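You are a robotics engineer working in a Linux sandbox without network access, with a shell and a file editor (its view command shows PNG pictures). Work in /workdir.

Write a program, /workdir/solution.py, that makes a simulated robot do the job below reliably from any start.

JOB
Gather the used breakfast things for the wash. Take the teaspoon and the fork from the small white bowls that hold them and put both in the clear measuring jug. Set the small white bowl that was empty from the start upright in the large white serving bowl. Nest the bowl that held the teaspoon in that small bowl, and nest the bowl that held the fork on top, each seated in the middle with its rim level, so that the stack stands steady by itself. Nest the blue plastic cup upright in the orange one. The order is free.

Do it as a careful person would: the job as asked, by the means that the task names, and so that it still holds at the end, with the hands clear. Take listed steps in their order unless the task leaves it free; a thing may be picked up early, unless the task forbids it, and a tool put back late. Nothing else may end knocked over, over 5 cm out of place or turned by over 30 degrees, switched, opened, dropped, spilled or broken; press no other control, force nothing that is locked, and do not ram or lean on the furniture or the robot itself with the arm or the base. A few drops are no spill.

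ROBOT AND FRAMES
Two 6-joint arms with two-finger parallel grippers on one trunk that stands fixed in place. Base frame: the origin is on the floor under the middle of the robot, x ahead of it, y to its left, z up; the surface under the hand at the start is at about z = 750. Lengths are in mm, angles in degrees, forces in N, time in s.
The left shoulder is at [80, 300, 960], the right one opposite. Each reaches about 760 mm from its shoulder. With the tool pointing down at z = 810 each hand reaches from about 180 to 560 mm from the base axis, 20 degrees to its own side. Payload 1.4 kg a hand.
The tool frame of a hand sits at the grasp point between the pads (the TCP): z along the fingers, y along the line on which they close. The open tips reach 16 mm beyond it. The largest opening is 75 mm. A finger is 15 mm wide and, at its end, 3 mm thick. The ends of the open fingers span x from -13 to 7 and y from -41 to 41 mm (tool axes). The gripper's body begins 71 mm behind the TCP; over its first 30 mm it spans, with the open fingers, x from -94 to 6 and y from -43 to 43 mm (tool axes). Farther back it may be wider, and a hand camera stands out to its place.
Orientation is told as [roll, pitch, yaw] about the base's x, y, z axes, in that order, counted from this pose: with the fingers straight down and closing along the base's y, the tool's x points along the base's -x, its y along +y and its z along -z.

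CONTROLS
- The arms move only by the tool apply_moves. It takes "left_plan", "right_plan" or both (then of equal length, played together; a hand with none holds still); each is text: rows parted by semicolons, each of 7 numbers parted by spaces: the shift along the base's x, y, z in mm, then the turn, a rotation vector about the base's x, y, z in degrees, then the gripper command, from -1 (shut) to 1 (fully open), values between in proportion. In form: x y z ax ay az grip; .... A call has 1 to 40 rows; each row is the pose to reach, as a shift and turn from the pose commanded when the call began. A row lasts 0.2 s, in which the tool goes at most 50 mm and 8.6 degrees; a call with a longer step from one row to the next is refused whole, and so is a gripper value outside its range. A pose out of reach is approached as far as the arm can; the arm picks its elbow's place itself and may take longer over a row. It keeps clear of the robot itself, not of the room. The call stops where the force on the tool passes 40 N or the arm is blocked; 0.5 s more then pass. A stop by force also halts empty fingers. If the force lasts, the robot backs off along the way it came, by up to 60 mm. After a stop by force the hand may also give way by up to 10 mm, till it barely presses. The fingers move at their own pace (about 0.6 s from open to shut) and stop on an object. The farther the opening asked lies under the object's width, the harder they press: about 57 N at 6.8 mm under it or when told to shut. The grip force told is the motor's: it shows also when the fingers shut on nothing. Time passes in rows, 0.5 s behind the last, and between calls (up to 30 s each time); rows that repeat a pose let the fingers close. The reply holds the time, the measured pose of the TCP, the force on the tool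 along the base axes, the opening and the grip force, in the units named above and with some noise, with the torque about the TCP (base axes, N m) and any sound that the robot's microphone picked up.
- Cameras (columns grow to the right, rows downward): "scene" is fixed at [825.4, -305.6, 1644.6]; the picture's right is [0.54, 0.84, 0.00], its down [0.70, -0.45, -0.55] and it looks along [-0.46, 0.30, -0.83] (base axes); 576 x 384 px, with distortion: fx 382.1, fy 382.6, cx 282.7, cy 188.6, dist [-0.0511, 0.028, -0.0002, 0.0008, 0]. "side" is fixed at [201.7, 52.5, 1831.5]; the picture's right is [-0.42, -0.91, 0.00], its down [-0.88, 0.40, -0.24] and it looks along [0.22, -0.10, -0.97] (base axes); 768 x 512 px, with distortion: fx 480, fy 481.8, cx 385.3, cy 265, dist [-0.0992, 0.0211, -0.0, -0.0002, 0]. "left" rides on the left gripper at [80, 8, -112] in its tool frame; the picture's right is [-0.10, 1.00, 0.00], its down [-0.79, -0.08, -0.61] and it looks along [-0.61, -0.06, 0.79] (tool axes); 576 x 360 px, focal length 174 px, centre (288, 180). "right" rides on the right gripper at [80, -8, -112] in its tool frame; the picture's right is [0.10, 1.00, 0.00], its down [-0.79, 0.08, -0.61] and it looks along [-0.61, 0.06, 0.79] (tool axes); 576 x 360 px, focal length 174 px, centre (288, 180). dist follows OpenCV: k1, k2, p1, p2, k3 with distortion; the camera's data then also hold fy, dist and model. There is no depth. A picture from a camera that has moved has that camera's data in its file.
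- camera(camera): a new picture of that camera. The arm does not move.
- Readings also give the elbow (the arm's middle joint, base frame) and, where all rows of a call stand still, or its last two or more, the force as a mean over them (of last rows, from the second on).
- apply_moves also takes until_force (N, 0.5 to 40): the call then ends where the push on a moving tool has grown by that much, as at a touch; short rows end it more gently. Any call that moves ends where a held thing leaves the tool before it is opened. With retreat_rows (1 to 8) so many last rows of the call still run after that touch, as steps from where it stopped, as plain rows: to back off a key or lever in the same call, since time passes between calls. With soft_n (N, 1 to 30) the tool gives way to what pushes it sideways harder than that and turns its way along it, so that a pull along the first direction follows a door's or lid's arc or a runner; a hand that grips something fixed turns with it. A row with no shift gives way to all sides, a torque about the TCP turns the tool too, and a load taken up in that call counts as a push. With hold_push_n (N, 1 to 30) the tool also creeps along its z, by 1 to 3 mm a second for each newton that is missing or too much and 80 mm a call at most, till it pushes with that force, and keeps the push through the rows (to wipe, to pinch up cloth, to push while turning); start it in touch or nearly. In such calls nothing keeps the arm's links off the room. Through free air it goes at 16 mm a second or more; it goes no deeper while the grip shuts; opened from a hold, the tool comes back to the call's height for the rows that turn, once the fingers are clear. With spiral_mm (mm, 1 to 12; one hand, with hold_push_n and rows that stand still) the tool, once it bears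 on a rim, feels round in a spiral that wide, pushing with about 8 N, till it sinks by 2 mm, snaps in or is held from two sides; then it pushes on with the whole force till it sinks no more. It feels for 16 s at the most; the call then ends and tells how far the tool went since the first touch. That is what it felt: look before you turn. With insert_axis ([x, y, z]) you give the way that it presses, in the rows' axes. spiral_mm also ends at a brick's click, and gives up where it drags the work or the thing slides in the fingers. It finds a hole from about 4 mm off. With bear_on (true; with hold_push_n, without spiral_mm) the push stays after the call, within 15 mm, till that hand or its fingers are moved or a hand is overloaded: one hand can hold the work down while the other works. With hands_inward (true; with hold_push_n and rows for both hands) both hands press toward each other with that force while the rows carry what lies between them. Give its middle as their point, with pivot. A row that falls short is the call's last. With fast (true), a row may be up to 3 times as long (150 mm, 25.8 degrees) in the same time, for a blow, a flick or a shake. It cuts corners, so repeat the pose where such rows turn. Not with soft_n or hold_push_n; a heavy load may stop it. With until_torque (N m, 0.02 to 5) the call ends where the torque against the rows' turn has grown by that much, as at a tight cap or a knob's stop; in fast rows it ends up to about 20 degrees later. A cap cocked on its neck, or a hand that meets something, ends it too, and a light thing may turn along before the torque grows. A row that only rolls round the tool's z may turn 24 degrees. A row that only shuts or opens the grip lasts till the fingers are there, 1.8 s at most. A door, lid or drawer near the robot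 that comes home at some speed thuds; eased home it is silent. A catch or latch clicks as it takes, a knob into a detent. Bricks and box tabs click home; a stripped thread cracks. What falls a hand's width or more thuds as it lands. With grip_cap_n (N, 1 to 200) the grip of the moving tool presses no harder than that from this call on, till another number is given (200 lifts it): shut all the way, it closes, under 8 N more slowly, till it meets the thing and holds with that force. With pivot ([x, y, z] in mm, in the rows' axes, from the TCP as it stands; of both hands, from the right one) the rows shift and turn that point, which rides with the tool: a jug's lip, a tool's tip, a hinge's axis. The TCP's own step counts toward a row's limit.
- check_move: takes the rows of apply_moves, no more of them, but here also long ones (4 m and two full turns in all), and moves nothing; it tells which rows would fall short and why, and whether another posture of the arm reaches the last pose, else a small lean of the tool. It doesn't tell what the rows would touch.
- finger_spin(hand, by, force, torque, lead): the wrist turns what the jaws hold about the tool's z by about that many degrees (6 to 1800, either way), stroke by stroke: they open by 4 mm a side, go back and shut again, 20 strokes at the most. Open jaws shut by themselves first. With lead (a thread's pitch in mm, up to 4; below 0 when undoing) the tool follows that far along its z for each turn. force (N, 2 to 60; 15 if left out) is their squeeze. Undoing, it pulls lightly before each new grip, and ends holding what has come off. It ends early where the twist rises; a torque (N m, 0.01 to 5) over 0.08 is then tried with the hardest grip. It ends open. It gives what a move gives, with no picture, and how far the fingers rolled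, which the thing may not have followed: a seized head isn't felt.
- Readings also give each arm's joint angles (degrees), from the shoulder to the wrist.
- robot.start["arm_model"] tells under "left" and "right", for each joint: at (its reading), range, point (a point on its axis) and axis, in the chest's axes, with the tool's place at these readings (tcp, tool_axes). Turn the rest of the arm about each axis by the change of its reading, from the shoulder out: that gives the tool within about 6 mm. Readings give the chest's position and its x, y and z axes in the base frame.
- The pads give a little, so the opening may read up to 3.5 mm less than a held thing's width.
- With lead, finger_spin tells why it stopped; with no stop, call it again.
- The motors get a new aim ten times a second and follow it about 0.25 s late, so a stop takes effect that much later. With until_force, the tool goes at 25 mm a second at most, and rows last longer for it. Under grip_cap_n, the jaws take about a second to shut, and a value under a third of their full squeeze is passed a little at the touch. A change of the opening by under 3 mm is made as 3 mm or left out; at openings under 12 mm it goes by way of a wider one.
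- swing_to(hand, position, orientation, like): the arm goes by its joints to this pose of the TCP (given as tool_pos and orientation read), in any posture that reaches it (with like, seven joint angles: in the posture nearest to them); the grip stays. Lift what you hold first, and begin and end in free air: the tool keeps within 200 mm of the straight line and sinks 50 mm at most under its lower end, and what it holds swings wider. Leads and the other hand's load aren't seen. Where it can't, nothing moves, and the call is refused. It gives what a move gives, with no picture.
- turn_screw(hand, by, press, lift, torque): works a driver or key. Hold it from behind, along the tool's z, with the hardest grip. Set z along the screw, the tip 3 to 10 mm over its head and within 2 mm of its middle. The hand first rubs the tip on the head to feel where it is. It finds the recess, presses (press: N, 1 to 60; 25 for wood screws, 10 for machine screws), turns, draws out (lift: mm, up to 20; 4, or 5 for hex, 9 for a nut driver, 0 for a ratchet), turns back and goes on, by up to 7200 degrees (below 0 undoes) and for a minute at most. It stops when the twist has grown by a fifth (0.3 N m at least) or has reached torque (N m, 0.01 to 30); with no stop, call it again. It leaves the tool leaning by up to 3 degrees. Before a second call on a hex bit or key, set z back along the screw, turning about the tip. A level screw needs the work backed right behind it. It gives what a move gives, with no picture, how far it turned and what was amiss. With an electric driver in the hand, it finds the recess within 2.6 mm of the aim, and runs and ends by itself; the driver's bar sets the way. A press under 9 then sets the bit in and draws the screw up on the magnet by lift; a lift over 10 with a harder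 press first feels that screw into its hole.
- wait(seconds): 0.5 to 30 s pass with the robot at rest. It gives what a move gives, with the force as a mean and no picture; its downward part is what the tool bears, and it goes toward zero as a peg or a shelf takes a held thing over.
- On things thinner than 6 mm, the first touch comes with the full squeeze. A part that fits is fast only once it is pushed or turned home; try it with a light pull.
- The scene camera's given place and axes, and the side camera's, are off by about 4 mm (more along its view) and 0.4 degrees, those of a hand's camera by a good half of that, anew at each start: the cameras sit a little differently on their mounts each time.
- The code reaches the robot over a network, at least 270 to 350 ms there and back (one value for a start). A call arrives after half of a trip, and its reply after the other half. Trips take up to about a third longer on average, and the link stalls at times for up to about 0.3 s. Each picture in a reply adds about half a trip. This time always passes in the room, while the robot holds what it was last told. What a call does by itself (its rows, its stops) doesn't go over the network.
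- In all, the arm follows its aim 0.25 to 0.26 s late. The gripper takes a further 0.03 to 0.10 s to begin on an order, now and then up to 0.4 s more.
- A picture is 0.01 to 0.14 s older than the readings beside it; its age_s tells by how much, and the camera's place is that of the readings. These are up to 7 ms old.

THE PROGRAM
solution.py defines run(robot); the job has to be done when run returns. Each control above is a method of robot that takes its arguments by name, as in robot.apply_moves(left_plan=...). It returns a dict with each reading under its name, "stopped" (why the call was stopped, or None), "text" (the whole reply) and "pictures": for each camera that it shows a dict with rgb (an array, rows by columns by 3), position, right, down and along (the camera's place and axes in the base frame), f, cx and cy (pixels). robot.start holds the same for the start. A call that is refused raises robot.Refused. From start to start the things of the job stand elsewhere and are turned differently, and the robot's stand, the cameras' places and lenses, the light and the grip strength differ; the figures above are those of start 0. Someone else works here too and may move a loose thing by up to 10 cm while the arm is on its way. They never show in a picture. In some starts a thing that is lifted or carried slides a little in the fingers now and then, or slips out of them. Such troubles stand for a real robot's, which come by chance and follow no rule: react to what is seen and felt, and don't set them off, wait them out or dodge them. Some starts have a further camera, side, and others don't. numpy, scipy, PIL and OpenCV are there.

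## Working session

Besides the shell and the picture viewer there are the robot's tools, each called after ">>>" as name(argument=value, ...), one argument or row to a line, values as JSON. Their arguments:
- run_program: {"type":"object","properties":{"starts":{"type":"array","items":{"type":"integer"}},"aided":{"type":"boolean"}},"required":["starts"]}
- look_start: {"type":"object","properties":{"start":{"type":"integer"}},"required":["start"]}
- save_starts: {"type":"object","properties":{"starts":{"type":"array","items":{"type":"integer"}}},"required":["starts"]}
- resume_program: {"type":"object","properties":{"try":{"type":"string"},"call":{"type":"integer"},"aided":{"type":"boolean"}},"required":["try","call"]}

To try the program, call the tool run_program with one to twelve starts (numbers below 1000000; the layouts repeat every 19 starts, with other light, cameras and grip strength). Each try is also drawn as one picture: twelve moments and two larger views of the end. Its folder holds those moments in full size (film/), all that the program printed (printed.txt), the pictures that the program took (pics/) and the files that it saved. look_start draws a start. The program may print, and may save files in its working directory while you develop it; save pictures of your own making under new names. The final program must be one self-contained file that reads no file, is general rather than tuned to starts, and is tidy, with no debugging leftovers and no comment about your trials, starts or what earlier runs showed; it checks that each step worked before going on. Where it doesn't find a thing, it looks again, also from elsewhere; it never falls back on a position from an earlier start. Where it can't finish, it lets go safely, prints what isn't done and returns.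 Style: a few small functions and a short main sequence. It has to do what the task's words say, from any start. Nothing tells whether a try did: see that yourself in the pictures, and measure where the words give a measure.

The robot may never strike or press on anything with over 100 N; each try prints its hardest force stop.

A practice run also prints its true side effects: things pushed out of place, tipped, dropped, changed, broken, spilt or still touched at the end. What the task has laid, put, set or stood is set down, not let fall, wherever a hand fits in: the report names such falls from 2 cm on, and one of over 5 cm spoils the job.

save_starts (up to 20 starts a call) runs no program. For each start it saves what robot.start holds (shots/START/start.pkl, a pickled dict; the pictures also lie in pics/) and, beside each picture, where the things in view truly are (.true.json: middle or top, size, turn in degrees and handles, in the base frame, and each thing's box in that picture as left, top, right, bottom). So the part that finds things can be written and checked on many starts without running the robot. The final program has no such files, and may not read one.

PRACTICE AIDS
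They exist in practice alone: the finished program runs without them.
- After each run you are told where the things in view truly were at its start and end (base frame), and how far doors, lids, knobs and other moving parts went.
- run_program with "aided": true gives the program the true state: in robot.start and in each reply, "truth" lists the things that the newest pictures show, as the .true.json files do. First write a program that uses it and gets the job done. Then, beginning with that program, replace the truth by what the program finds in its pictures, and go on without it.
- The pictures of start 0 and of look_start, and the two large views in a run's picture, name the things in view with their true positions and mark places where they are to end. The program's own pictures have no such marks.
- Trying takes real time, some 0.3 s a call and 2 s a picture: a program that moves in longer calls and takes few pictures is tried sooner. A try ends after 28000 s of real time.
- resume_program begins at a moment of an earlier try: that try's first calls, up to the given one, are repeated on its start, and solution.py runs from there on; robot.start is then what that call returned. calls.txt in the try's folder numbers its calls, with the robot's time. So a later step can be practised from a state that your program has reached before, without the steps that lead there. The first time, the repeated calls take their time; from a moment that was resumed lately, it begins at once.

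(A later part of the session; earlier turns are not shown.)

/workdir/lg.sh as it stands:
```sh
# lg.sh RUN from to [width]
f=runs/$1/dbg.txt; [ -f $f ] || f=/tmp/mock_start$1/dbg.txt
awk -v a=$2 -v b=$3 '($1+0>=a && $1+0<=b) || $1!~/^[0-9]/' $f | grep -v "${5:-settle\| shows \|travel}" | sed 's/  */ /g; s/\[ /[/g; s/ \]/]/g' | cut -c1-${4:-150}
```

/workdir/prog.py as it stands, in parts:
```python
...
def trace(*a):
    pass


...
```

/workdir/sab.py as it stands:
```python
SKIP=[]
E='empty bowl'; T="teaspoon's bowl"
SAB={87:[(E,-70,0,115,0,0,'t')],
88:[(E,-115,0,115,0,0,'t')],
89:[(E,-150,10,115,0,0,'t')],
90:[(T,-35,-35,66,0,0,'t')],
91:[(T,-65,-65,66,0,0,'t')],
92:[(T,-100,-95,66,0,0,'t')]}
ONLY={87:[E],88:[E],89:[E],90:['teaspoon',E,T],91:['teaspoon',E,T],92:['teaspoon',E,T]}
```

```bash
cd /workdir; for s in 88 89 90 91 92; do echo == $s; grep -h "fallen\|STOP\|SABOT\|lifted\| end \|cpu" runs/035_start$s/dbg.txt | sed 's/  */ /g' | cut -c1-150; n=$(grep "SABOTAGE" runs/035_start$s/dbg.txt | head -1 | cut -d' ' -f1); ./lg.sh 035_start$s $n $((n+12)) 150 | grep " T "; done; head -20 runs/035_start89/dbg.txt | cut -c1-160
```

```text
== 88
65 lifted 0.93 [-5.7 4.5 4.1] 3.2
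74 SABOTAGE empty bowl -115 0 115 0 0 t
89 fallen 0.42 [644.4 193.7 826.1] [0. 0. 1.] [serving bowl]
92 fallen 0.81 [644.4 193.9 824.9] [-0. 0. 1.]
109 lifted 0.83 [-0.3 -5.4 -1.4] 4.8
145 end [ 2.2 -0. -25.2] [-0.6 0.9]
150 cpu 97.8 MB 457
81 T cerea[649,198,792] y5 t0 z758 servi[650,199,800] y-91 t0 z750
== 89
66 lifted 0.94 [-4.3 3.4 1. ] 3.5
75 SABOTAGE empty bowl -150 10 115 0 0 t
90 fallen 0.61 [353.3 169.3 823. ] [-0.7 -0. 0.7] []
93 fallen 0.92 [357.2 168.2 819.9] [-0.7 0. 0.7]
110 lifted 0.85 [-4.4 4. 3. ] 0.97
143 end [ -0.6 1.2 -25.7] [-0.3 -0. ]
148 cpu 97.6 MB 461
82 T cerea[381,160,798] y-90 t42 z723 servi[551,150,800] y-90 t0 z750
== 90
153 lifted 0.88 [-4.1 -0.2 0.3] 4.3
191 end [ 1.3 1.7 -25. ] [0.1 0.7]
224 lifted 0.92 [-3.2 -0.3 0.9] 3.3
234 SABOTAGE teaspoon's bowl -35 -35 66 0 0 t
250 fallen 0.29 [626.6 184.3 882.3] [0.4 0. 0.9] [serving bowl empty bowl]
254 fallen 0.77 [618. 175.1 861.8] [0.3 0.2 0.9]
272 lifted 0.73 [-3.7 0.1 0. ] 4.5
310 end [ 0.2 -0.3 25.3] [-0. 0.4]
316 cpu 187.1 MB 643
241 T cerea[640,191,802] y-89 t22 z731 cerea[609,169,831] y-6 t22 z761
== 91
148 lifted 0.99 [-4.6 1.5 1.7] 3.9
180 end [ -1.7 -2.2 -24.3] [0.2 0.2]
205 lifted 0.94 [-5.2 2.5 1.6] 2.5
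214 SABOTAGE teaspoon's bowl -65 -65 66 0 0 t
216 STOP stopped in row 4 (left hand): the held thing left the tool; the commanded pose is now the measured one
227 fallen 0.34 [601.4 253.7 898.4] [0.4 0.2 0.9] [serving bowl]
230 fallen 0.71 [601.3 256.6 900.6] [0.4 0.3 0.9]
247 lifted 0.63 [-0.7 3.1 -2.8] 2.1
279 end [-2. -1.7 24. ] [0.4 0.6]
284 cpu 158.4 MB 449
219 T cerea[578,251,873] y26 t30 z802
== 92
144 lifted 0.96 [-2.1 7.5 1.2] 3.1
176 end [ -3.6 -3. -24.1] [0.4 0.1]
201 lifted 0.90 [-1.6 6.5 2.7] 3.6
210 SABOTAGE teaspoon's bowl -100 -95 66 0 0 t
212 STOP stopped in row 3 (left hand): the held thing left the tool; the commanded pose is now the measured one
224 fallen 0.66 [468.4 203.1 823.8] [-0.4 -0.2 0.9] []
227 fallen 0.95 [468.8 202.7 824.2] [-0.4 -0.2 0.9]
244 lifted 0.94 [-2.1 6.9 1.5] 2.7
276 end [ 1.1 3.7 24.7] [-0.2 -0.3]
281 cpu 152.4 MB 496
215 T cerea[491,209,796] y19 t28 z726
1       T teasp[330,-71,814] y-90 t0 z807 measu[494,-94,822] y80 t0 z750 fork[350,-280,828] y-90 t1 z815 cerea[330,140,784] y-90 t0 z750 servi[550,150,800] y-90
1 travel [0. 0. 0.] 63.4 0.00
3 travel [0. 0. 0.] 61.9 0.00
9    look sc 0.88 le 0.86 ri 0.97
9 found small bowl 0.63 [ 354. -268.  817.] [0. 0. 1.] [ 352.8 -269.9  817. ]
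9 found small bowl 0.66 [334. 148. 817.] [0. 0. 1.] [332.5 147.2 817.1]
9 found small bowl 0.70 [334. -60. 817.] [0. 0. 1.] [332.7 -59.7 817. ]
9 found serving bowl 0.48 [550. 156. 849.] [0. 0. 1.] [550.4 157.8 849. ]
12    look sc 0.85 le 0.86 ri 0.98
12 shows serving bowl 0.66 1.55 1.00
12 shows small bowl 0.78 2.9 1.00
12 shows small bowl 0.86 2.0 1.00
12 shows small bowl 0.87 2.5 1.00
12 found blue cup 0.53 [ 586. -380.  850.] [0. 0. 1.] [0. 0. 0.]
12 closely 20 260
12 travel [0. 0. 0.] 95.1 0.00
14 moving 46.6
16    look ri [ 562.7 -378.2  949.6] d [1.3 2.2 0.5] o 75.1 0.93
16 found blue cup 0.53 [ 586. -380.  850.] [0. 0. 1.] [ 584.4 -381.8  850. ]
16 found orange cup 0.32 [ 502. -260.  850.] [0. 0. 1.] [0. 0. 0.]
```

```bash
cd /workdir; printf 'SKIP=[]\nSAB={}\n' > sab.py; cp prog.py prog_v11.py
```

```text
(no output)
```

>>> run_program(
  starts=[100,101,102,103,104,105,106],
  aided=true,
)

```text
start 100: the program ran to its end; ended at 712 s after 409 calls; force stops 0; side effects: none; picture: runs/036_start100/film.png
truly, at the start (base frame, mm): teaspoon middle [430.0, 79.0, 814.0], turned -90.0 degrees; measuring jug middle [642.0, -40.0, 822.0], turned -2.0 degrees; fork middle [450.0, -130.0, 828.0], turned -90.0 degrees; cereal bowl middle [430.0, 290.0, 784.0], turned -90.0 degrees; serving bowl middle [650.0, 300.0, 800.0], turned -90.0 degrees; cereal bowl middle [430.0, 80.0, 784.0], turned -90.0 degrees; cereal bowl top [430.0, 290.0, 758.0], turned -90.0 degrees; cereal bowl middle [450.0, -130.0, 784.0], turned -90.0 degrees; bowl top [430.0, 80.0, 758.0], turned -90.0 degrees; plastic cup middle [581.0, -238.0, 800.0], turned -179.0 degrees; plastic beaker top [706.0, -166.0, 754.0], turned 70.0 degrees; tumbler middle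 [660.0, -425.0, 796.0], turned -90.0 degrees; plastic cup middle [706.0, -166.0, 800.0], turned 70.0 degrees; tumbler middle [672.0, -518.0, 796.0], turned -90.0 degrees; microfibre cloth middle [765.0, 114.0, 768.0], its own corners [[656.0, 146.0, 755.0], [765.0, 110.0, 753.0], [813.0, 73.0, 753.0], [767.0, 110.0, 791.0]], 31% lying open
truly, at the end (base frame, mm): teaspoon middle [624.0, -47.0, 806.0], turned 137.0 degrees; measuring jug middle [641.0, -40.0, 822.0], turned -3.0 degrees; fork middle [637.0, -37.0, 835.0], turned -155.0 degrees; cereal bowl middle [652.0, 303.0, 792.0], turned -92.0 degrees; serving bowl middle [650.0, 300.0, 800.0], turned -90.0 degrees; cereal bowl middle [649.0, 305.0, 817.0], turned 26.0 degrees; cereal bowl top [652.0, 303.0, 766.0], turned -92.0 degrees; cereal bowl middle [650.0, 304.0, 841.0], turned -43.0 degrees; bowl top [649.0, 305.0, 791.0], turned 26.0 degrees; plastic cup middle [709.0, -164.0, 844.0], turned 175.0 degrees; plastic beaker top [709.0, -164.0, 754.0], turned 69.0 degrees
calls 409 BAD 0 stops 0 |

start 101: the program ran to its end; ended at 688 s after 404 calls; force stops 0; side effects: none; picture: runs/036_start101/film.png
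truly, at the start (base frame, mm): teaspoon middle [380.0, -71.0, 814.0], turned -90.0 degrees; measuring jug middle [560.0, -145.0, 822.0], turned -90.0 degrees; fork middle [400.0, -280.0, 828.0], turned -90.0 degrees; cereal bowl middle [380.0, 140.0, 784.0], turned -90.0 degrees; serving bowl middle [600.0, 150.0, 800.0], turned -90.0 degrees; cereal bowl middle [380.0, -70.0, 784.0], turned -90.0 degrees; cereal bowl top [380.0, 140.0, 758.0], turned -90.0 degrees; cereal bowl middle [400.0, -280.0, 784.0], turned -90.0 degrees; bowl top [380.0, -70.0, 758.0], turned -90.0 degrees; plastic cup middle [637.0, -448.0, 800.0], turned 8.0 degrees; plastic beaker top [670.0, -280.0, 754.0], turned -90.0 degrees; plastic cup middle [670.0, -280.0, 800.0], turned -90.0 degrees; tumbler middle [610.0, -575.0, 796.0], turned -90.0 degrees; hanging loop middle [754.0, -104.0, 753.0]; microfibre cloth middle [715.0, -36.0, 768.0], its own corners [[606.0, -4.0, 755.0], [715.0, -40.0, 753.0], [763.0, -77.0, 753.0], [717.0, -40.0, 791.0]], 31% lying open; tumbler middle [622.0, -668.0, 796.0], turned -90.0 degrees
truly, at the end (base frame, mm): teaspoon middle [571.0, -137.0, 807.0], turned -142.0 degrees; measuring jug middle [560.0, -145.0, 822.0], turned -90.0 degrees; fork middle [570.0, -123.0, 835.0], turned -162.0 degrees; cereal bowl middle [599.0, 150.0, 792.0], turned -19.0 degrees; serving bowl middle [600.0, 150.0, 800.0], turned -90.0 degrees; cereal bowl middle [599.0, 151.0, 817.0], turned -94.0 degrees; cereal bowl top [599.0, 150.0, 766.0], turned -19.0 degrees; cereal bowl middle [598.0, 150.0, 841.0], turned -76.0 degrees; bowl top [599.0, 151.0, 791.0], turned -94.0 degrees; plastic cup middle [673.0, -279.0, 844.0], turned -10.0 degrees; plastic beaker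 top [673.0, -279.0, 754.0], turned -90.0 degrees
calls 404 BAD 0 stops 0 |

start 102: the program ran to its end; ended at 835 s after 497 calls; force stops 0; side effects: none; picture: runs/036_start102/film.png
truly, at the start (base frame, mm): teaspoon middle [380.0, 79.0, 814.0], turned -90.0 degrees; measuring jug middle [560.0, 5.0, 822.0], turned -90.0 degrees; fork middle [400.0, -130.0, 828.0], turned -90.0 degrees; cereal bowl middle [380.0, 290.0, 784.0], turned -90.0 degrees; serving bowl middle [600.0, 300.0, 800.0], turned -90.0 degrees; cereal bowl middle [380.0, 80.0, 784.0], turned -90.0 degrees; cereal bowl top [380.0, 290.0, 758.0], turned -90.0 degrees; cereal bowl middle [400.0, -130.0, 784.0], turned -90.0 degrees; bowl top [380.0, 80.0, 758.0], turned -90.0 degrees; plastic cup middle [541.0, -255.0, 800.0], turned -136.0 degrees; plastic beaker top [657.0, -161.0, 754.0], turned 110.0 degrees; tumbler middle [610.0, -425.0, 796.0], turned -90.0 degrees; plastic cup middle [657.0, -161.0, 800.0], turned 110.0 degrees; tumbler middle [622.0, -518.0, 796.0], turned -90.0 degrees; microfibre cloth middle [715.0, 114.0, 768.0], its own corners [[606.0, 146.0, 755.0], [715.0, 110.0, 753.0], [763.0, 73.0, 753.0], [717.0, 110.0, 791.0]], 31% lying open
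truly, at the end (base frame, mm): teaspoon middle [560.0, 9.0, 805.0], turned 160.0 degrees; measuring jug middle [560.0, 5.0, 822.0], turned -90.0 degrees; fork middle [569.0, 30.0, 836.0], turned -149.0 degrees; cereal bowl middle [600.0, 303.0, 792.0], turned -27.0 degrees; serving bowl middle [600.0, 300.0, 800.0], turned -90.0 degrees; cereal bowl middle [600.0, 305.0, 817.0], turned -38.0 degrees; cereal bowl middle [597.0, 306.0, 841.0], turned -88.0 degrees; bowl top [600.0, 305.0, 791.0], turned -38.0 degrees; plastic cup middle [658.0, -160.0, 844.0], turned 164.0 degrees; plastic beaker top [659.0, -160.0, 754.0], turned 111.0 degrees; tumbler middle [610.0, -425.0, 796.0], turned -90.0 degrees
calls 497 BAD 0 stops 1 | 218  empty bowl is not in the fingers

start 103: the program ran to its end; ended at 666 s after 414 calls; force stops 0; side effects: none; picture: runs/036_start103/film.png
truly, at the start (base frame, mm): teaspoon middle [330.0, -71.0, 814.0], turned -90.0 degrees; measuring jug middle [504.0, -192.0, 822.0], turned -89.0 degrees; fork middle [350.0, -280.0, 828.0], turned -90.0 degrees; cereal bowl middle [330.0, 140.0, 784.0], turned -90.0 degrees; serving bowl middle [550.0, 150.0, 800.0], turned -90.0 degrees; cereal bowl middle [330.0, -70.0, 784.0], turned -90.0 degrees; cereal bowl top [330.0, 140.0, 758.0], turned -90.0 degrees; cereal bowl middle [350.0, -280.0, 784.0], turned -90.0 degrees; bowl top [330.0, -70.0, 758.0], turned -90.0 degrees; plastic cup middle [485.0, -414.0, 800.0], turned -116.0 degrees; plastic beaker top [607.0, -338.0, 754.0], turned -98.0 degrees; plastic cup middle [607.0, -338.0, 800.0], turned -98.0 degrees; tumbler middle [560.0, -575.0, 796.0], turned -90.0 degrees; hanging loop middle [704.0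, -104.0, 753.0]; microfibre cloth middle [665.0, -36.0, 768.0], its own corners [[556.0, -4.0, 755.0], [665.0, -40.0, 753.0], [713.0, -77.0, 753.0], [667.0, -40.0, 791.0]], 31% lying open; tumbler middle [572.0, -668.0, 796.0], turned -90.0 degrees
truly, at the end (base frame, mm): teaspoon middle [508.0, -185.0, 809.0], turned -176.0 degrees; measuring jug middle [504.0, -192.0, 822.0], turned -89.0 degrees; fork middle [514.0, -171.0, 835.0], turned -159.0 degrees; cereal bowl middle [549.0, 151.0, 792.0], turned -50.0 degrees; serving bowl middle [550.0, 150.0, 800.0], turned -90.0 degrees; cereal bowl middle [547.0, 152.0, 817.0], turned -34.0 degrees; cereal bowl top [549.0, 151.0, 766.0], turned -50.0 degrees; cereal bowl middle [546.0, 151.0, 841.0], turned -89.0 degrees; bowl top [547.0, 152.0, 791.0], turned -34.0 degrees; plastic cup middle [609.0, -339.0, 844.0], turned -76.0 degrees; plastic beaker top [608.0, -339.0, 754.0], turned -99.0 degrees; plastic cup middle [608.0, -339.0, 800.0], turned -99.0 degrees
calls 414 BAD 0 stops 0 |

start 104: the program ran to its end; ended at 776 s after 464 calls; force stops 0; side effects: none; picture: runs/036_start104/film.png
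truly, at the start (base frame, mm): teaspoon middle [430.0, 79.0, 814.0], turned -90.0 degrees; measuring jug middle [591.0, 50.0, 822.0], turned 89.0 degrees; fork middle [450.0, -130.0, 828.0], turned -90.0 degrees; cereal bowl middle [430.0, 290.0, 784.0], turned -90.0 degrees; serving bowl middle [650.0, 300.0, 800.0], turned -90.0 degrees; cereal bowl middle [430.0, 80.0, 784.0], turned -90.0 degrees; cereal bowl top [430.0, 290.0, 758.0], turned -90.0 degrees; cereal bowl middle [450.0, -130.0, 784.0], turned -90.0 degrees; bowl top [430.0, 80.0, 758.0], turned -90.0 degrees; plastic cup middle [570.0, -291.0, 800.0], turned 28.0 degrees; plastic beaker top [711.0, -192.0, 754.0], turned -87.0 degrees; tumbler middle [660.0, -425.0, 796.0], turned -90.0 degrees; plastic cup middle [711.0, -192.0, 800.0], turned -87.0 degrees; tumbler middle [672.0, -518.0, 796.0], turned -90.0 degrees; microfibre cloth middle [765.0, 114.0, 768.0], its own corners [[656.0, 146.0, 755.0], [765.0, 110.0, 753.0], [813.0, 73.0, 753.0], [767.0, 110.0, 791.0]], 31% lying open
truly, at the end (base frame, mm): teaspoon middle [577.0, 23.0, 805.0], turned 108.0 degrees; measuring jug middle [591.0, 50.0, 822.0], turned 89.0 degrees; fork middle [601.0, 41.0, 836.0], turned -140.0 degrees; cereal bowl middle [649.0, 302.0, 792.0], turned -129.0 degrees; serving bowl middle [650.0, 300.0, 800.0], turned -90.0 degrees; cereal bowl middle [650.0, 303.0, 817.0], turned 11.0 degrees; cereal bowl top [649.0, 302.0, 766.0], turned -129.0 degrees; cereal bowl middle [651.0, 303.0, 841.0], turned -49.0 degrees; bowl top [650.0, 303.0, 791.0], turned 11.0 degrees; plastic cup middle [714.0, -190.0, 844.0], turned 21.0 degrees; plastic beaker top [715.0, -190.0, 754.0], turned -82.0 degrees
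calls 464 BAD 0 stops 1 | 205  empty bowl is not in the fingers

start 105: the program ran to its end; ended at 765 s after 463 calls; force stops 0; side effects: none; picture: runs/036_start105/film.png
truly, at the start (base frame, mm): teaspoon middle [380.0, -71.0, 814.0], turned -90.0 degrees; measuring jug middle [552.0, -104.0, 822.0], turned 92.0 degrees; fork middle [400.0, -280.0, 828.0], turned -90.0 degrees; cereal bowl middle [380.0, 140.0, 784.0], turned -90.0 degrees; serving bowl middle [600.0, 150.0, 800.0], turned -90.0 degrees; cereal bowl middle [380.0, -70.0, 784.0], turned -90.0 degrees; cereal bowl top [380.0, 140.0, 758.0], turned -90.0 degrees; cereal bowl middle [400.0, -280.0, 784.0], turned -90.0 degrees; bowl top [380.0, -70.0, 758.0], turned -90.0 degrees; plastic cup middle [538.0, -326.0, 800.0], turned 53.0 degrees; plastic beaker top [670.0, -280.0, 754.0], turned -90.0 degrees; plastic cup middle [670.0, -280.0, 800.0], turned -90.0 degrees; tumbler middle [610.0, -575.0, 796.0], turned -90.0 degrees; hanging loop middle [754.0, -104.0, 753.0]; microfibre cloth middle [715.0, -36.0, 768.0], its own corners [[606.0, -4.0, 755.0], [715.0, -40.0, 753.0], [763.0, -77.0, 753.0], [717.0, -40.0, 791.0]], 31% lying open; tumbler middle [622.0, -668.0, 796.0], turned -90.0 degrees
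truly, at the end (base frame, mm): teaspoon middle [551.0, -104.0, 811.0], turned -137.0 degrees; measuring jug middle [552.0, -104.0, 822.0], turned 92.0 degrees; fork middle [573.0, -111.0, 840.0], turned -157.0 degrees; cereal bowl middle [599.0, 151.0, 792.0], turned -66.0 degrees; serving bowl middle [600.0, 150.0, 800.0], turned -90.0 degrees; cereal bowl middle [599.0, 155.0, 817.0], turned -89.0 degrees; cereal bowl middle [599.0, 155.0, 841.0], turned -80.0 degrees; bowl top [599.0, 155.0, 791.0], turned -89.0 degrees; plastic cup middle [671.0, -279.0, 845.0], turned -5.0 degrees; plastic beaker top [671.0, -279.0, 754.0], turned -88.0 degrees
calls 463 BAD 0 stops 0 |

start 106: the program ran to its end; ended at 703 s after 421 calls; force stops 0; side effects: none; picture: runs/036_start106/film.png
truly, at the start (base frame, mm): teaspoon middle [430.0, -21.0, 814.0], turned -90.0 degrees; measuring jug middle [610.0, -95.0, 822.0], turned -90.0 degrees; fork middle [450.0, -230.0, 828.0], turned -90.0 degrees; cereal bowl middle [430.0, 190.0, 784.0], turned -90.0 degrees; serving bowl middle [650.0, 200.0, 800.0], turned -90.0 degrees; cereal bowl middle [430.0, -20.0, 784.0], turned -90.0 degrees; cereal bowl top [430.0, 190.0, 758.0], turned -90.0 degrees; cereal bowl middle [450.0, -230.0, 784.0], turned -90.0 degrees; bowl top [430.0, -20.0, 758.0], turned -90.0 degrees; plastic cup middle [570.0, -454.0, 800.0], turned 86.0 degrees; plastic beaker top [641.0, -236.0, 754.0], turned -89.0 degrees; plastic cup middle [641.0, -236.0, 800.0], turned -89.0 degrees; tumbler middle [660.0, -525.0, 796.0], turned -90.0 degrees; tumbler middle [672.0, -618.0, 796.0], turned -90.0 degrees
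truly, at the end (base frame, mm): teaspoon middle [615.0, -75.0, 804.0], turned 166.0 degrees; measuring jug middle [610.0, -95.0, 822.0], turned -90.0 degrees; fork middle [623.0, -79.0, 836.0], turned -154.0 degrees; cereal bowl middle [651.0, 200.0, 792.0], turned -89.0 degrees; serving bowl middle [650.0, 200.0, 800.0], turned -90.0 degrees; cereal bowl middle [651.0, 201.0, 817.0], turned -73.0 degrees; cereal bowl top [651.0, 200.0, 766.0], turned -89.0 degrees; cereal bowl middle [653.0, 201.0, 841.0], turned -65.0 degrees; bowl top [651.0, 201.0, 791.0], turned -73.0 degrees; plastic cup middle [643.0, -236.0, 844.0], turned -171.0 degrees; plastic beaker top [643.0, -236.0, 754.0], turned -90.0 degrees
calls 421 BAD 0 stops 0 |
```

```bash
cd /workdir; ./lg.sh 036_start102 195 262 150 | head -50; echo; ./lg.sh 036_start104 185 240 150 | head -40
```

```text
195 look le [532.4 53.7 941.1] d [-1.4 -1.9 -2.8] o 20.0 0.79
195 closely 25 280
198 look le [513.4 33.5 970.1] d [-1.3 0.2 1.4] o 20.0 0.75
198 in jug teaspoon 0.32 [589.3 1.9 845.5]
198 state teaspoon [30.2 -24. -49.5] [-29. 36.9]
198 STEP empty bowl
204 look sc 0.85 si 0.90 le 0.83 ri 0.86
204 state empty bowl [-219.8 -11. -31.9] [-0. 0.]
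204 grip left 13.1 [75.9 0.8 -1.9] -16.7
207 look le [398. 393.7 886.1] d [0.1 -1.2 -1.9] o 35.9 0.79
209 to 45 [-4.4 -0.9 -0.5]
210 look le [388. 380. 857.7] d [0. 0.7 0.1] o 35.9 0.84
212 to 18 [2. 1.1 -1.3]
213 look le [392.7 373.2 831.4] d [-0.2 -0.1 0.4] o 35.9 0.80
215 to 0 [0.3 -0.9 0.4]
216 look le [390.3 366.3 815.6] d [-0. 0.1 0.1] o 35.9 0.77
216 at [0.4 -0.8 0.5]
218 STOP stopped in row 5 (left hand): the held thing left the tool; the commanded pose is now the measured one
218 TROUBLE the empty bowl is not in the fingers
225 T cerea[381,295,784] y-90 t0 z750
228 look sc 0.82 si 0.87 le 0.80 ri 0.86
228 closely 5 260
231 look le [387. 287.4 949.6] d [1.5 -0.6 -0.2] o 20.0 0.84
231 closely 5 260
234 look le [382.7 299.7 955.8] d [-0.2 0.2 -0.2] o 20.0 0.72
234 fallen 0.71 [378.8 298.3 817.] [0. 0. 1.] []
234 found empty bowl 0.72 [378. 296. 817.] [0. 0. 1.] [374.8 294.3 861.8]
234 closely 5 260
237 look le [394.9 295.8 952.7] d [0.4 1.4 0.9] o 20.0 0.82
237 found empty bowl 0.73 [378. 296. 817.] [0. 0. 1.] [378.6 296.2 817.]
237 state empty bowl [-218.7 -6.6 -32.] [0. -0.]
237 grip left 13.1 [75.9 0.8 -1.9] -16.7
240 look le [426.7 379.3 893.5] d [-0.3 -2.6 -1.4] o 36.1 0.85
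242 to 45 [-0.7 0.4 -2.7]
243 look le [420.8 375.1 855.2] d [-0.7 0.9 -0.1] o 36.1 0.90
245 to 18 [-1.6 0.8 -0.3]
246 look le [416.6 367.8 832.2] d [-0.3 -0. 0.2] o 36.1 0.87
248 to 0 [-0.1 -1.5 -0.4]
249 look le [415.3 361. 815.] d [-0.2 -0.1 0.3] o 36.1 0.87
249 at [0. -1.6 -0.1]
253 T cerea[389,297,820] y-87 t1 z785
255 look le [420.6 363.3 852.7] d [1.4 0.8 -2.] o 3.9 0.80 h0.77 sc 0.84 h0.94 si 0.84 h0.99
255 lifted 0.91 [-2.5 2.2 0.5] 0.82
257 seat 12 5.8
260 T cerea[585,308,891] y-27 t3 z853

187 look sc 0.89 le 0.86 ri 0.88
187 state empty bowl [-220.1 -10.5 -32.1] [-0.1 -0.1]
187 grip left 13.1 [75.9 -0.8 -1.9] -16.7
190 look le [335.5 294.9 889.8] d [1.5 1.3 1.6] o 36.4 0.79
192 to 45 [-0.7 -0. -0.4]
193 look le [344.2 294.4 858.] d [-0.6 -0.2 0.5] o 36.4 0.79
195 to 18 [-0.4 0. 0.1]
196 look le [352.6 294.1 832.5] d [-0.4 -0.8 0.4] o 36.4 0.75
198 to 0 [0. 1.1 -0.1]
199 look le [358.1 296.7 815.] d [-0.3 0.2 0.2] o 36.4 0.76
199 at [-0.2 1.3 0.1]
203 T cerea[409,289,817] y-91 t3 z778
204 look le [344.6 297.1 852.2] d [0.1 0.7 -1.] o 3.6 0.81 h0.89 sc 0.87 h0.96
204 lifted 0.94 [-3.8 -3.3 0.9] 4.2
205 STOP stopped in row 4 (left hand): the held thing left the tool; the commanded pose is now the measured one
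205 TROUBLE the empty bowl is not in the fingers
212 T cerea[350,287,784] y-83 t0 z750
214 look sc 0.87 le 0.86 ri 0.88
214 closely 5 260
217 look le [442.3 282.8 948.3] d [-0.5 -0.2 -1.1] o 20.2 0.86
217 closely 5 260
220 look le [440.3 295.2 954.8] d [0. -2.7 0.2] o 20.2 0.75
220 fallen 0.69 [353.6 291.3 817.] [0. 0. 1.] []
220 found empty bowl 0.72 [354. 292. 817.] [0. 0. 1.] [429.6 291.3 904.8]
220 closely 5 260
223 look le [368.7 293.1 957.] d [-0.4 2.1 1.2] o 20.2 0.87
223 found empty bowl 0.70 [354. 292. 817.] [0. 0. 1.] [354.9 290.5 817.]
223 state empty bowl [-300. -13.5 -32.1] [0. -0.]
223 grip left 13.2 [75.9 -0.8 -1.9] -16.7
226 look le [306.1 206.3 892.3] d [1.2 -0.1 0.6] o 36.0 0.90
228 to 45 [-2.8 0.3 -4.1]
229 look le [306.1 213.6 854.4] d [-0.6 -0.5 0.4] o 36.0 0.88
231 to 18 [1. 1. 1.2]
232 look le [314.5 221.9 833.3] d [0.2 0.1 -0.1] o 36.0 0.87
234 to 0 [0.2 -1. 0.7]
235 look le [315.7 224.4 816.] d [-0.3 0.1 0.4] o 36.0 0.87
235 at [0.1 -0.9 1.]
239 T cerea[347,276,821] y-89 t4 z781
240 look le [310.9 222.5 857.3] d [0.1 0.5 -0.5] o 3.2 0.91 h0.91 sc 0.87 h0.91
240 lifted 0.92 [-3.8 -7.2 3.] 4.1
```

View /workdir/runs/036_start105/film.png

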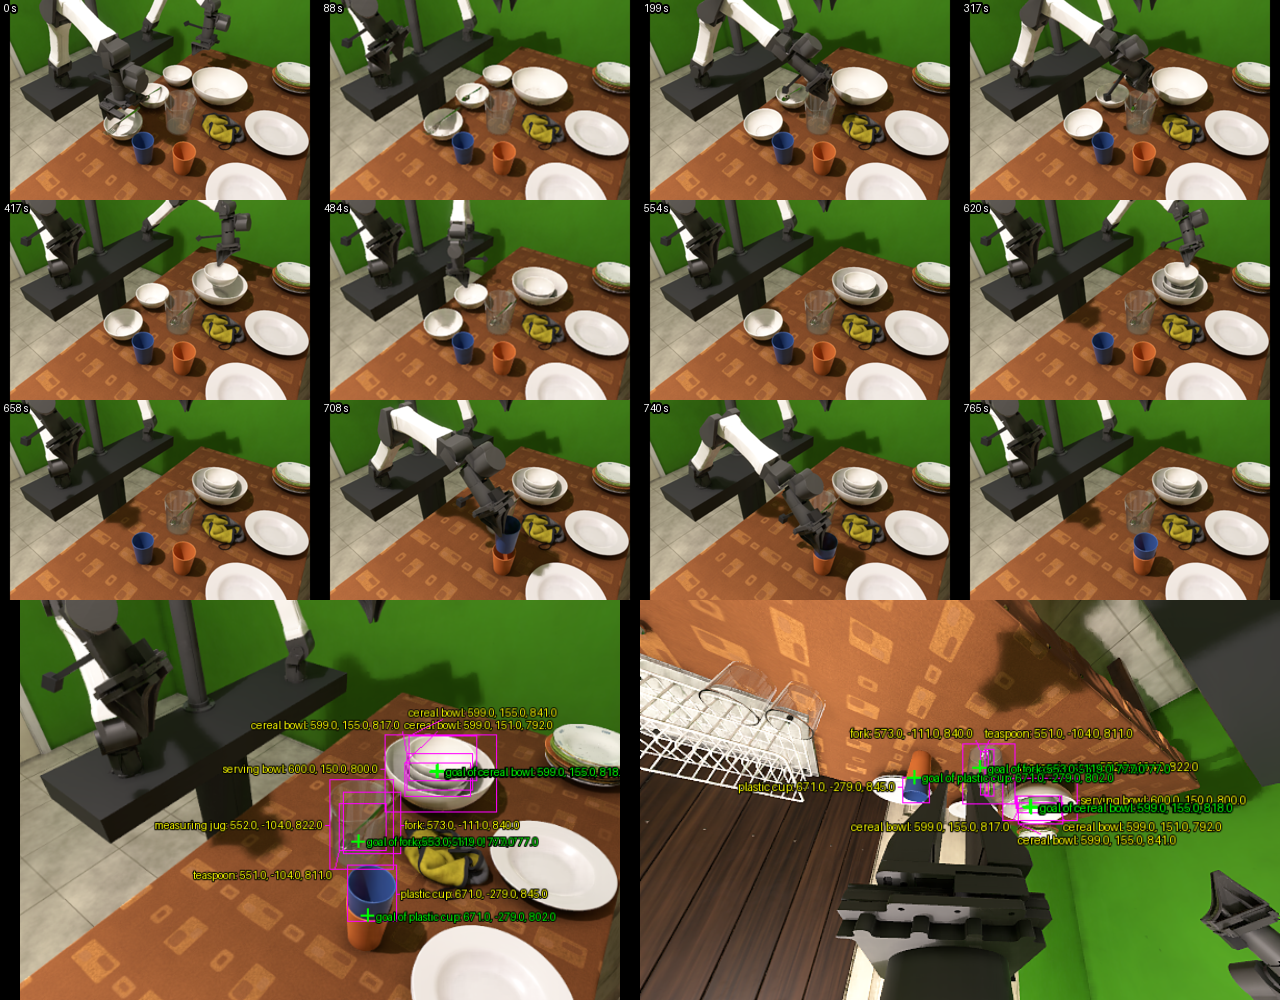

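```bash
cd /workdir; for d in runs/02[1-9]_* runs/030_* runs/036_*; do if ! grep -q SABOTAGE $d/dbg.txt 2>/dev/null; then t=$(grep -h "TROUBLE" $d/dbg.txt | sed 's/TROUBLE the//; s/is not//' | cut -c1-45 | head -4 | tr '\n' ';'); [ -n "$t" ] && echo "${d#runs/} $t"; fi; done
```

```text
021_start5 312  fork's bowl  where it was;
022_start6 200  small bowl  where it was;
023_start14 126  teaspoon  in the fingers;158  teaspoon  in the fingers;
023_start17 128  teaspoon  in the fingers;157  teaspoon  where it was;178  teaspoon  where it was;193  teaspoon is out of reach;
025_start18 201  empty bowl  where it was;
025_start31 244  teaspoon's bowl  where it was;
025_start33 273  teaspoon's bowl  where it was;
025_start36 199  empty bowl  where it was;299  teaspoon's bowl  in the fingers;329  teaspoon's bowl  to be seen;359  teaspoon's bowl  to be seen;
026_start41 226  teaspoon is out of reach;231  teaspoon is out of reach;234  teaspoon is out of reach;237  teaspoon is out of reach;
026_start46 205  empty bowl slid in the fingers;
029_start57 348  fork's bowl  where it was;
029_start63 217  empty bowl  in the fingers;300  teaspoon's bowl  where it was;
030_start64 249  teaspoon's bowl  where it was;
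030_start66 331  fork's bowl  where it was;
030_start68 254  teaspoon's bowl  where it was;
036_start102 218  empty bowl  in the fingers;
036_start104 205  empty bowl  in the fingers;
```

```bash
cd /workdir; awk 'length>120' prog.py | wc -l; awk 'length>130' prog.py | wc -l; awk 'length>140' prog.py | wc -l; grep -c "trace(" prog.py; grep -c "^def \|    def " prog.py; python3 -c "import black" ; python3 -c "import pycodestyle"; python3 --version
```

```text
44
18
4
24
140
Python 3.13.15Traceback (most recent call last):
  File "<string>", line 1, in <module>
    import black
ModuleNotFoundError: No module named 'black'
Traceback (most recent call last):
  File "<string>", line 1, in <module>
    import pycodestyle
ModuleNotFoundError: No module named 'pycodestyle'
```

```bash
cd /workdir; awk 'length>120 && $0!~/trace\(/ {print NR": "$0}' prog.py
```

```text
31: TEASPOON = [(-26, -1, 4), (-2, 0, 4), (32, 6, 2.6), (53, 10, 2), (66, 9, 2.5), (74, 7, 10), (88, 6, 14), (101, 6, 12), (112, 7, 4)]
137:         self.tcp, self.tool = np.array(model["tcp"]) + chest, Rotation.from_matrix(np.array(model["tool_axes"]).T).as_matrix()
161:             normal = jacobian @ np.swapaxes(jacobian, -1, -2) + (20 + length(miss) ** 2 / 2)[..., None, None] * np.eye(6)
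203:         rows = np.column_stack([places - places[0], np.degrees(turn_between(axes[0], axes)), 0 * places[:, 0] + self.grip / 37.5 - 1])
204:         reply = self.robot.apply_moves(**{self.name + "_plan": "; ".join(" ".join(f"{v:.2f}" for v in row) for row in rows[1:])})
218:         """How far the joints rest off their command beyond their play. What is more than the load can cause is contact."""
233:         run = np.r_[0, np.maximum(length(np.diff(places, axis=0)) / 26, length(turn_between(axes[:-1], axes[1:])) / 0.09).cumsum()]
246:         self.follow(self.solve(start + share * (place - start), turn(share * spin) @ start_axes, self.error, self.q)[0], pace)
259:         fingers = [np.vstack([box(xs, side * (opening / 2 + np.array([0, thick])), [z]) for z, xs, thick in sections]) for side in (-1, 1)]
260:         return fingers + [box((-94, 7), (-45, 45), (-71, -101)), box((-76, -12), (-32, 32), (-101, -150)), box((72, 108), (-24, 24), (-105, -142))]
360:         rise = max(v.centre[2] for v in [target, *target.containers()]) - target.centre[2] + self.height - self.seat + 25
371:         return not self.fell and length(offset[:2]) < (6 if self.seat > 0 else 9) and abs(offset[2] - self.seat) < 5 and tilt < 3.5
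385:         beyond = np.array([side[end] + way * gap * X for side in sides for end, way in ((0, -1), (-1, 1)) for gap in (8, 14)])
415:         swing, lean, farthest, side, height = grid(np.arange(-45, 46, 15), [6, 14, 22, 30], [-26, 5], [-20, 0, 20], [16, 25, 38, 54, 75])
418:         tips = apply(heading, np.c_[np.clip(32 - 133 * np.tan(np.radians(lean)), -30 + np.abs(side) / 3, farthest), side, 0 * side])
420:         awkward = np.abs(swing) / 20 - lean / 4 + np.abs(side) / 5 + np.interp(height, [16, 25, 54, 75], [0, 12, 115, 150])
464:             field = np.stack([right ** 2 - down ** 2, 2 * right * down], -1).sum(2) / ((right ** 2 + down ** 2).sum(2, keepdims=True) + 0.01)
568:         trials = np.vstack([best, best.repeat(29, 0) + RANDOM.normal(size=(29 * len(best), len(spread))) @ spread * blur / blurs[0]])
590:         self.stands = [Stand(name, picture) for name, picture in robot.start["pictures"].items() if name in ("scene", "side")]
639:             bodies = [placed(part + np.sign(part - part.mean(0)) * (2 if arm is mount else 8), place, axes) for part in arm.parts(arm.opening)[:4]]
640:             bodies += [np.vstack([end + box(*[(-35, 35)] * 3) for end in link]) for link in zip(pivots[1:], pivots[2:]) if arm is not mount]
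648:             return 0 if vessel.arm else remoteness(vessel.inside) - 0.1 if vessel.inside else length(vessel.centre - view.place)
653:                 masks[vessel] = masks[vessel] * (1 - view.cover(container.surface()) + view.cover(container.surface()[:144]))
692:         pairs = [(view, v, mask, spread @ self.motion(view, v)[slot]) for view in views for v, mask in self.masks(view).items() if v in vessels]
695:             return sum(likeness(view, v, mask, blur, trials @ twists)[0] for view, v, mask, twists in pairs) - 0.002 * length(trials) ** 2
696:         state[slot] += search(score, 1.4 * RANDOM.normal(size=(900, len(spread))), 0.5 * np.eye(len(spread)), (9, 6, 4, 2.5))[0] @ spread
757:         things = self.standing() + [t for t in [*self.cutlery, self.glass] if not t.lost and not t.arm and t is not ignore]
776:             matched, seen = sum(likeness(view, stand_in, mask, 3 if fallen else 2.5, shifts) for view, mask in zip(views, masks))
824:         return matched / (seen + 0.15 * len(views)) - 0.2 * against - 0.0007 * length(trials[:, 3:]) ** 2 - 0.002 * strayed
825:     trials = np.r_[near, 0, 0] + RANDOM.uniform(-1, 1, (count, 5)) * np.r_[spread, 0, 0] * RANDOM.choice([0.2, 1, 1], (count, 1))
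878:     best = (distance / 8 + tilt / 3 + np.maximum(ABOVE_ALL - lowest, 0) + 2 * np.maximum(8 - arm.slack(places, axes), 0)).argmin()
951:     """The pixels that show no fallen utensil: those with a colour, and those that a fixed camera saw like this before."""
956:         pixels = np.maximum(pixels, same) * np.prod([1 - view.cover(vessel.surface()) for vessel in world.standing()], 0)
982:     matched, seen = utensil_likeness(views[-1], utensil, world.unexplained(views[-1], utensil), 0.7, centre[None], axes[None])[:, 0]
1000:     """Finds the white bowls, by which the cameras are aligned: first in the fixed pictures, with the arms in two places."""
1041:             found[utensil, bowl] = find_utensil(world, utensil, views, lying, [*bowl.centre[:2], 0], [15, 15, 180], 3000)
1043:     world.bowls = max(permutations(world.bowls), key=lambda order: sum(found[pair][0] for pair in zip(world.cutlery, order[1:])))
1071:     over_clutter = (points[..., 2] - TABLE - 80 * ramp(length(points[..., :2] - places[near][:, None, :2]), 50, 130)).min(1)
1082:             swept = placed(thing.spine, target.centre + offsets + np.multiply.outer([0, 0.2, 0.4, 0.6], ways), seat_axes)
1097:             best = max(best, (score + rate_seats(world, arm, thing, target, hold).max(), arm, hold, side), key=lambda option: option[0])
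1154:     """Takes a held thing down by stages, looking and correcting at each. Tells whether it got low enough to be let go."""
1182:         return tool_pose(thing.hold(), target.centre + offsets[best] + gap * ways[best] / ways[best, 2], seat_axes[best])
1271:     todo = {fork: world.jug, teaspoon: world.jug, empty: world.serving, second: empty, third: second, world.blue: world.orange}
```

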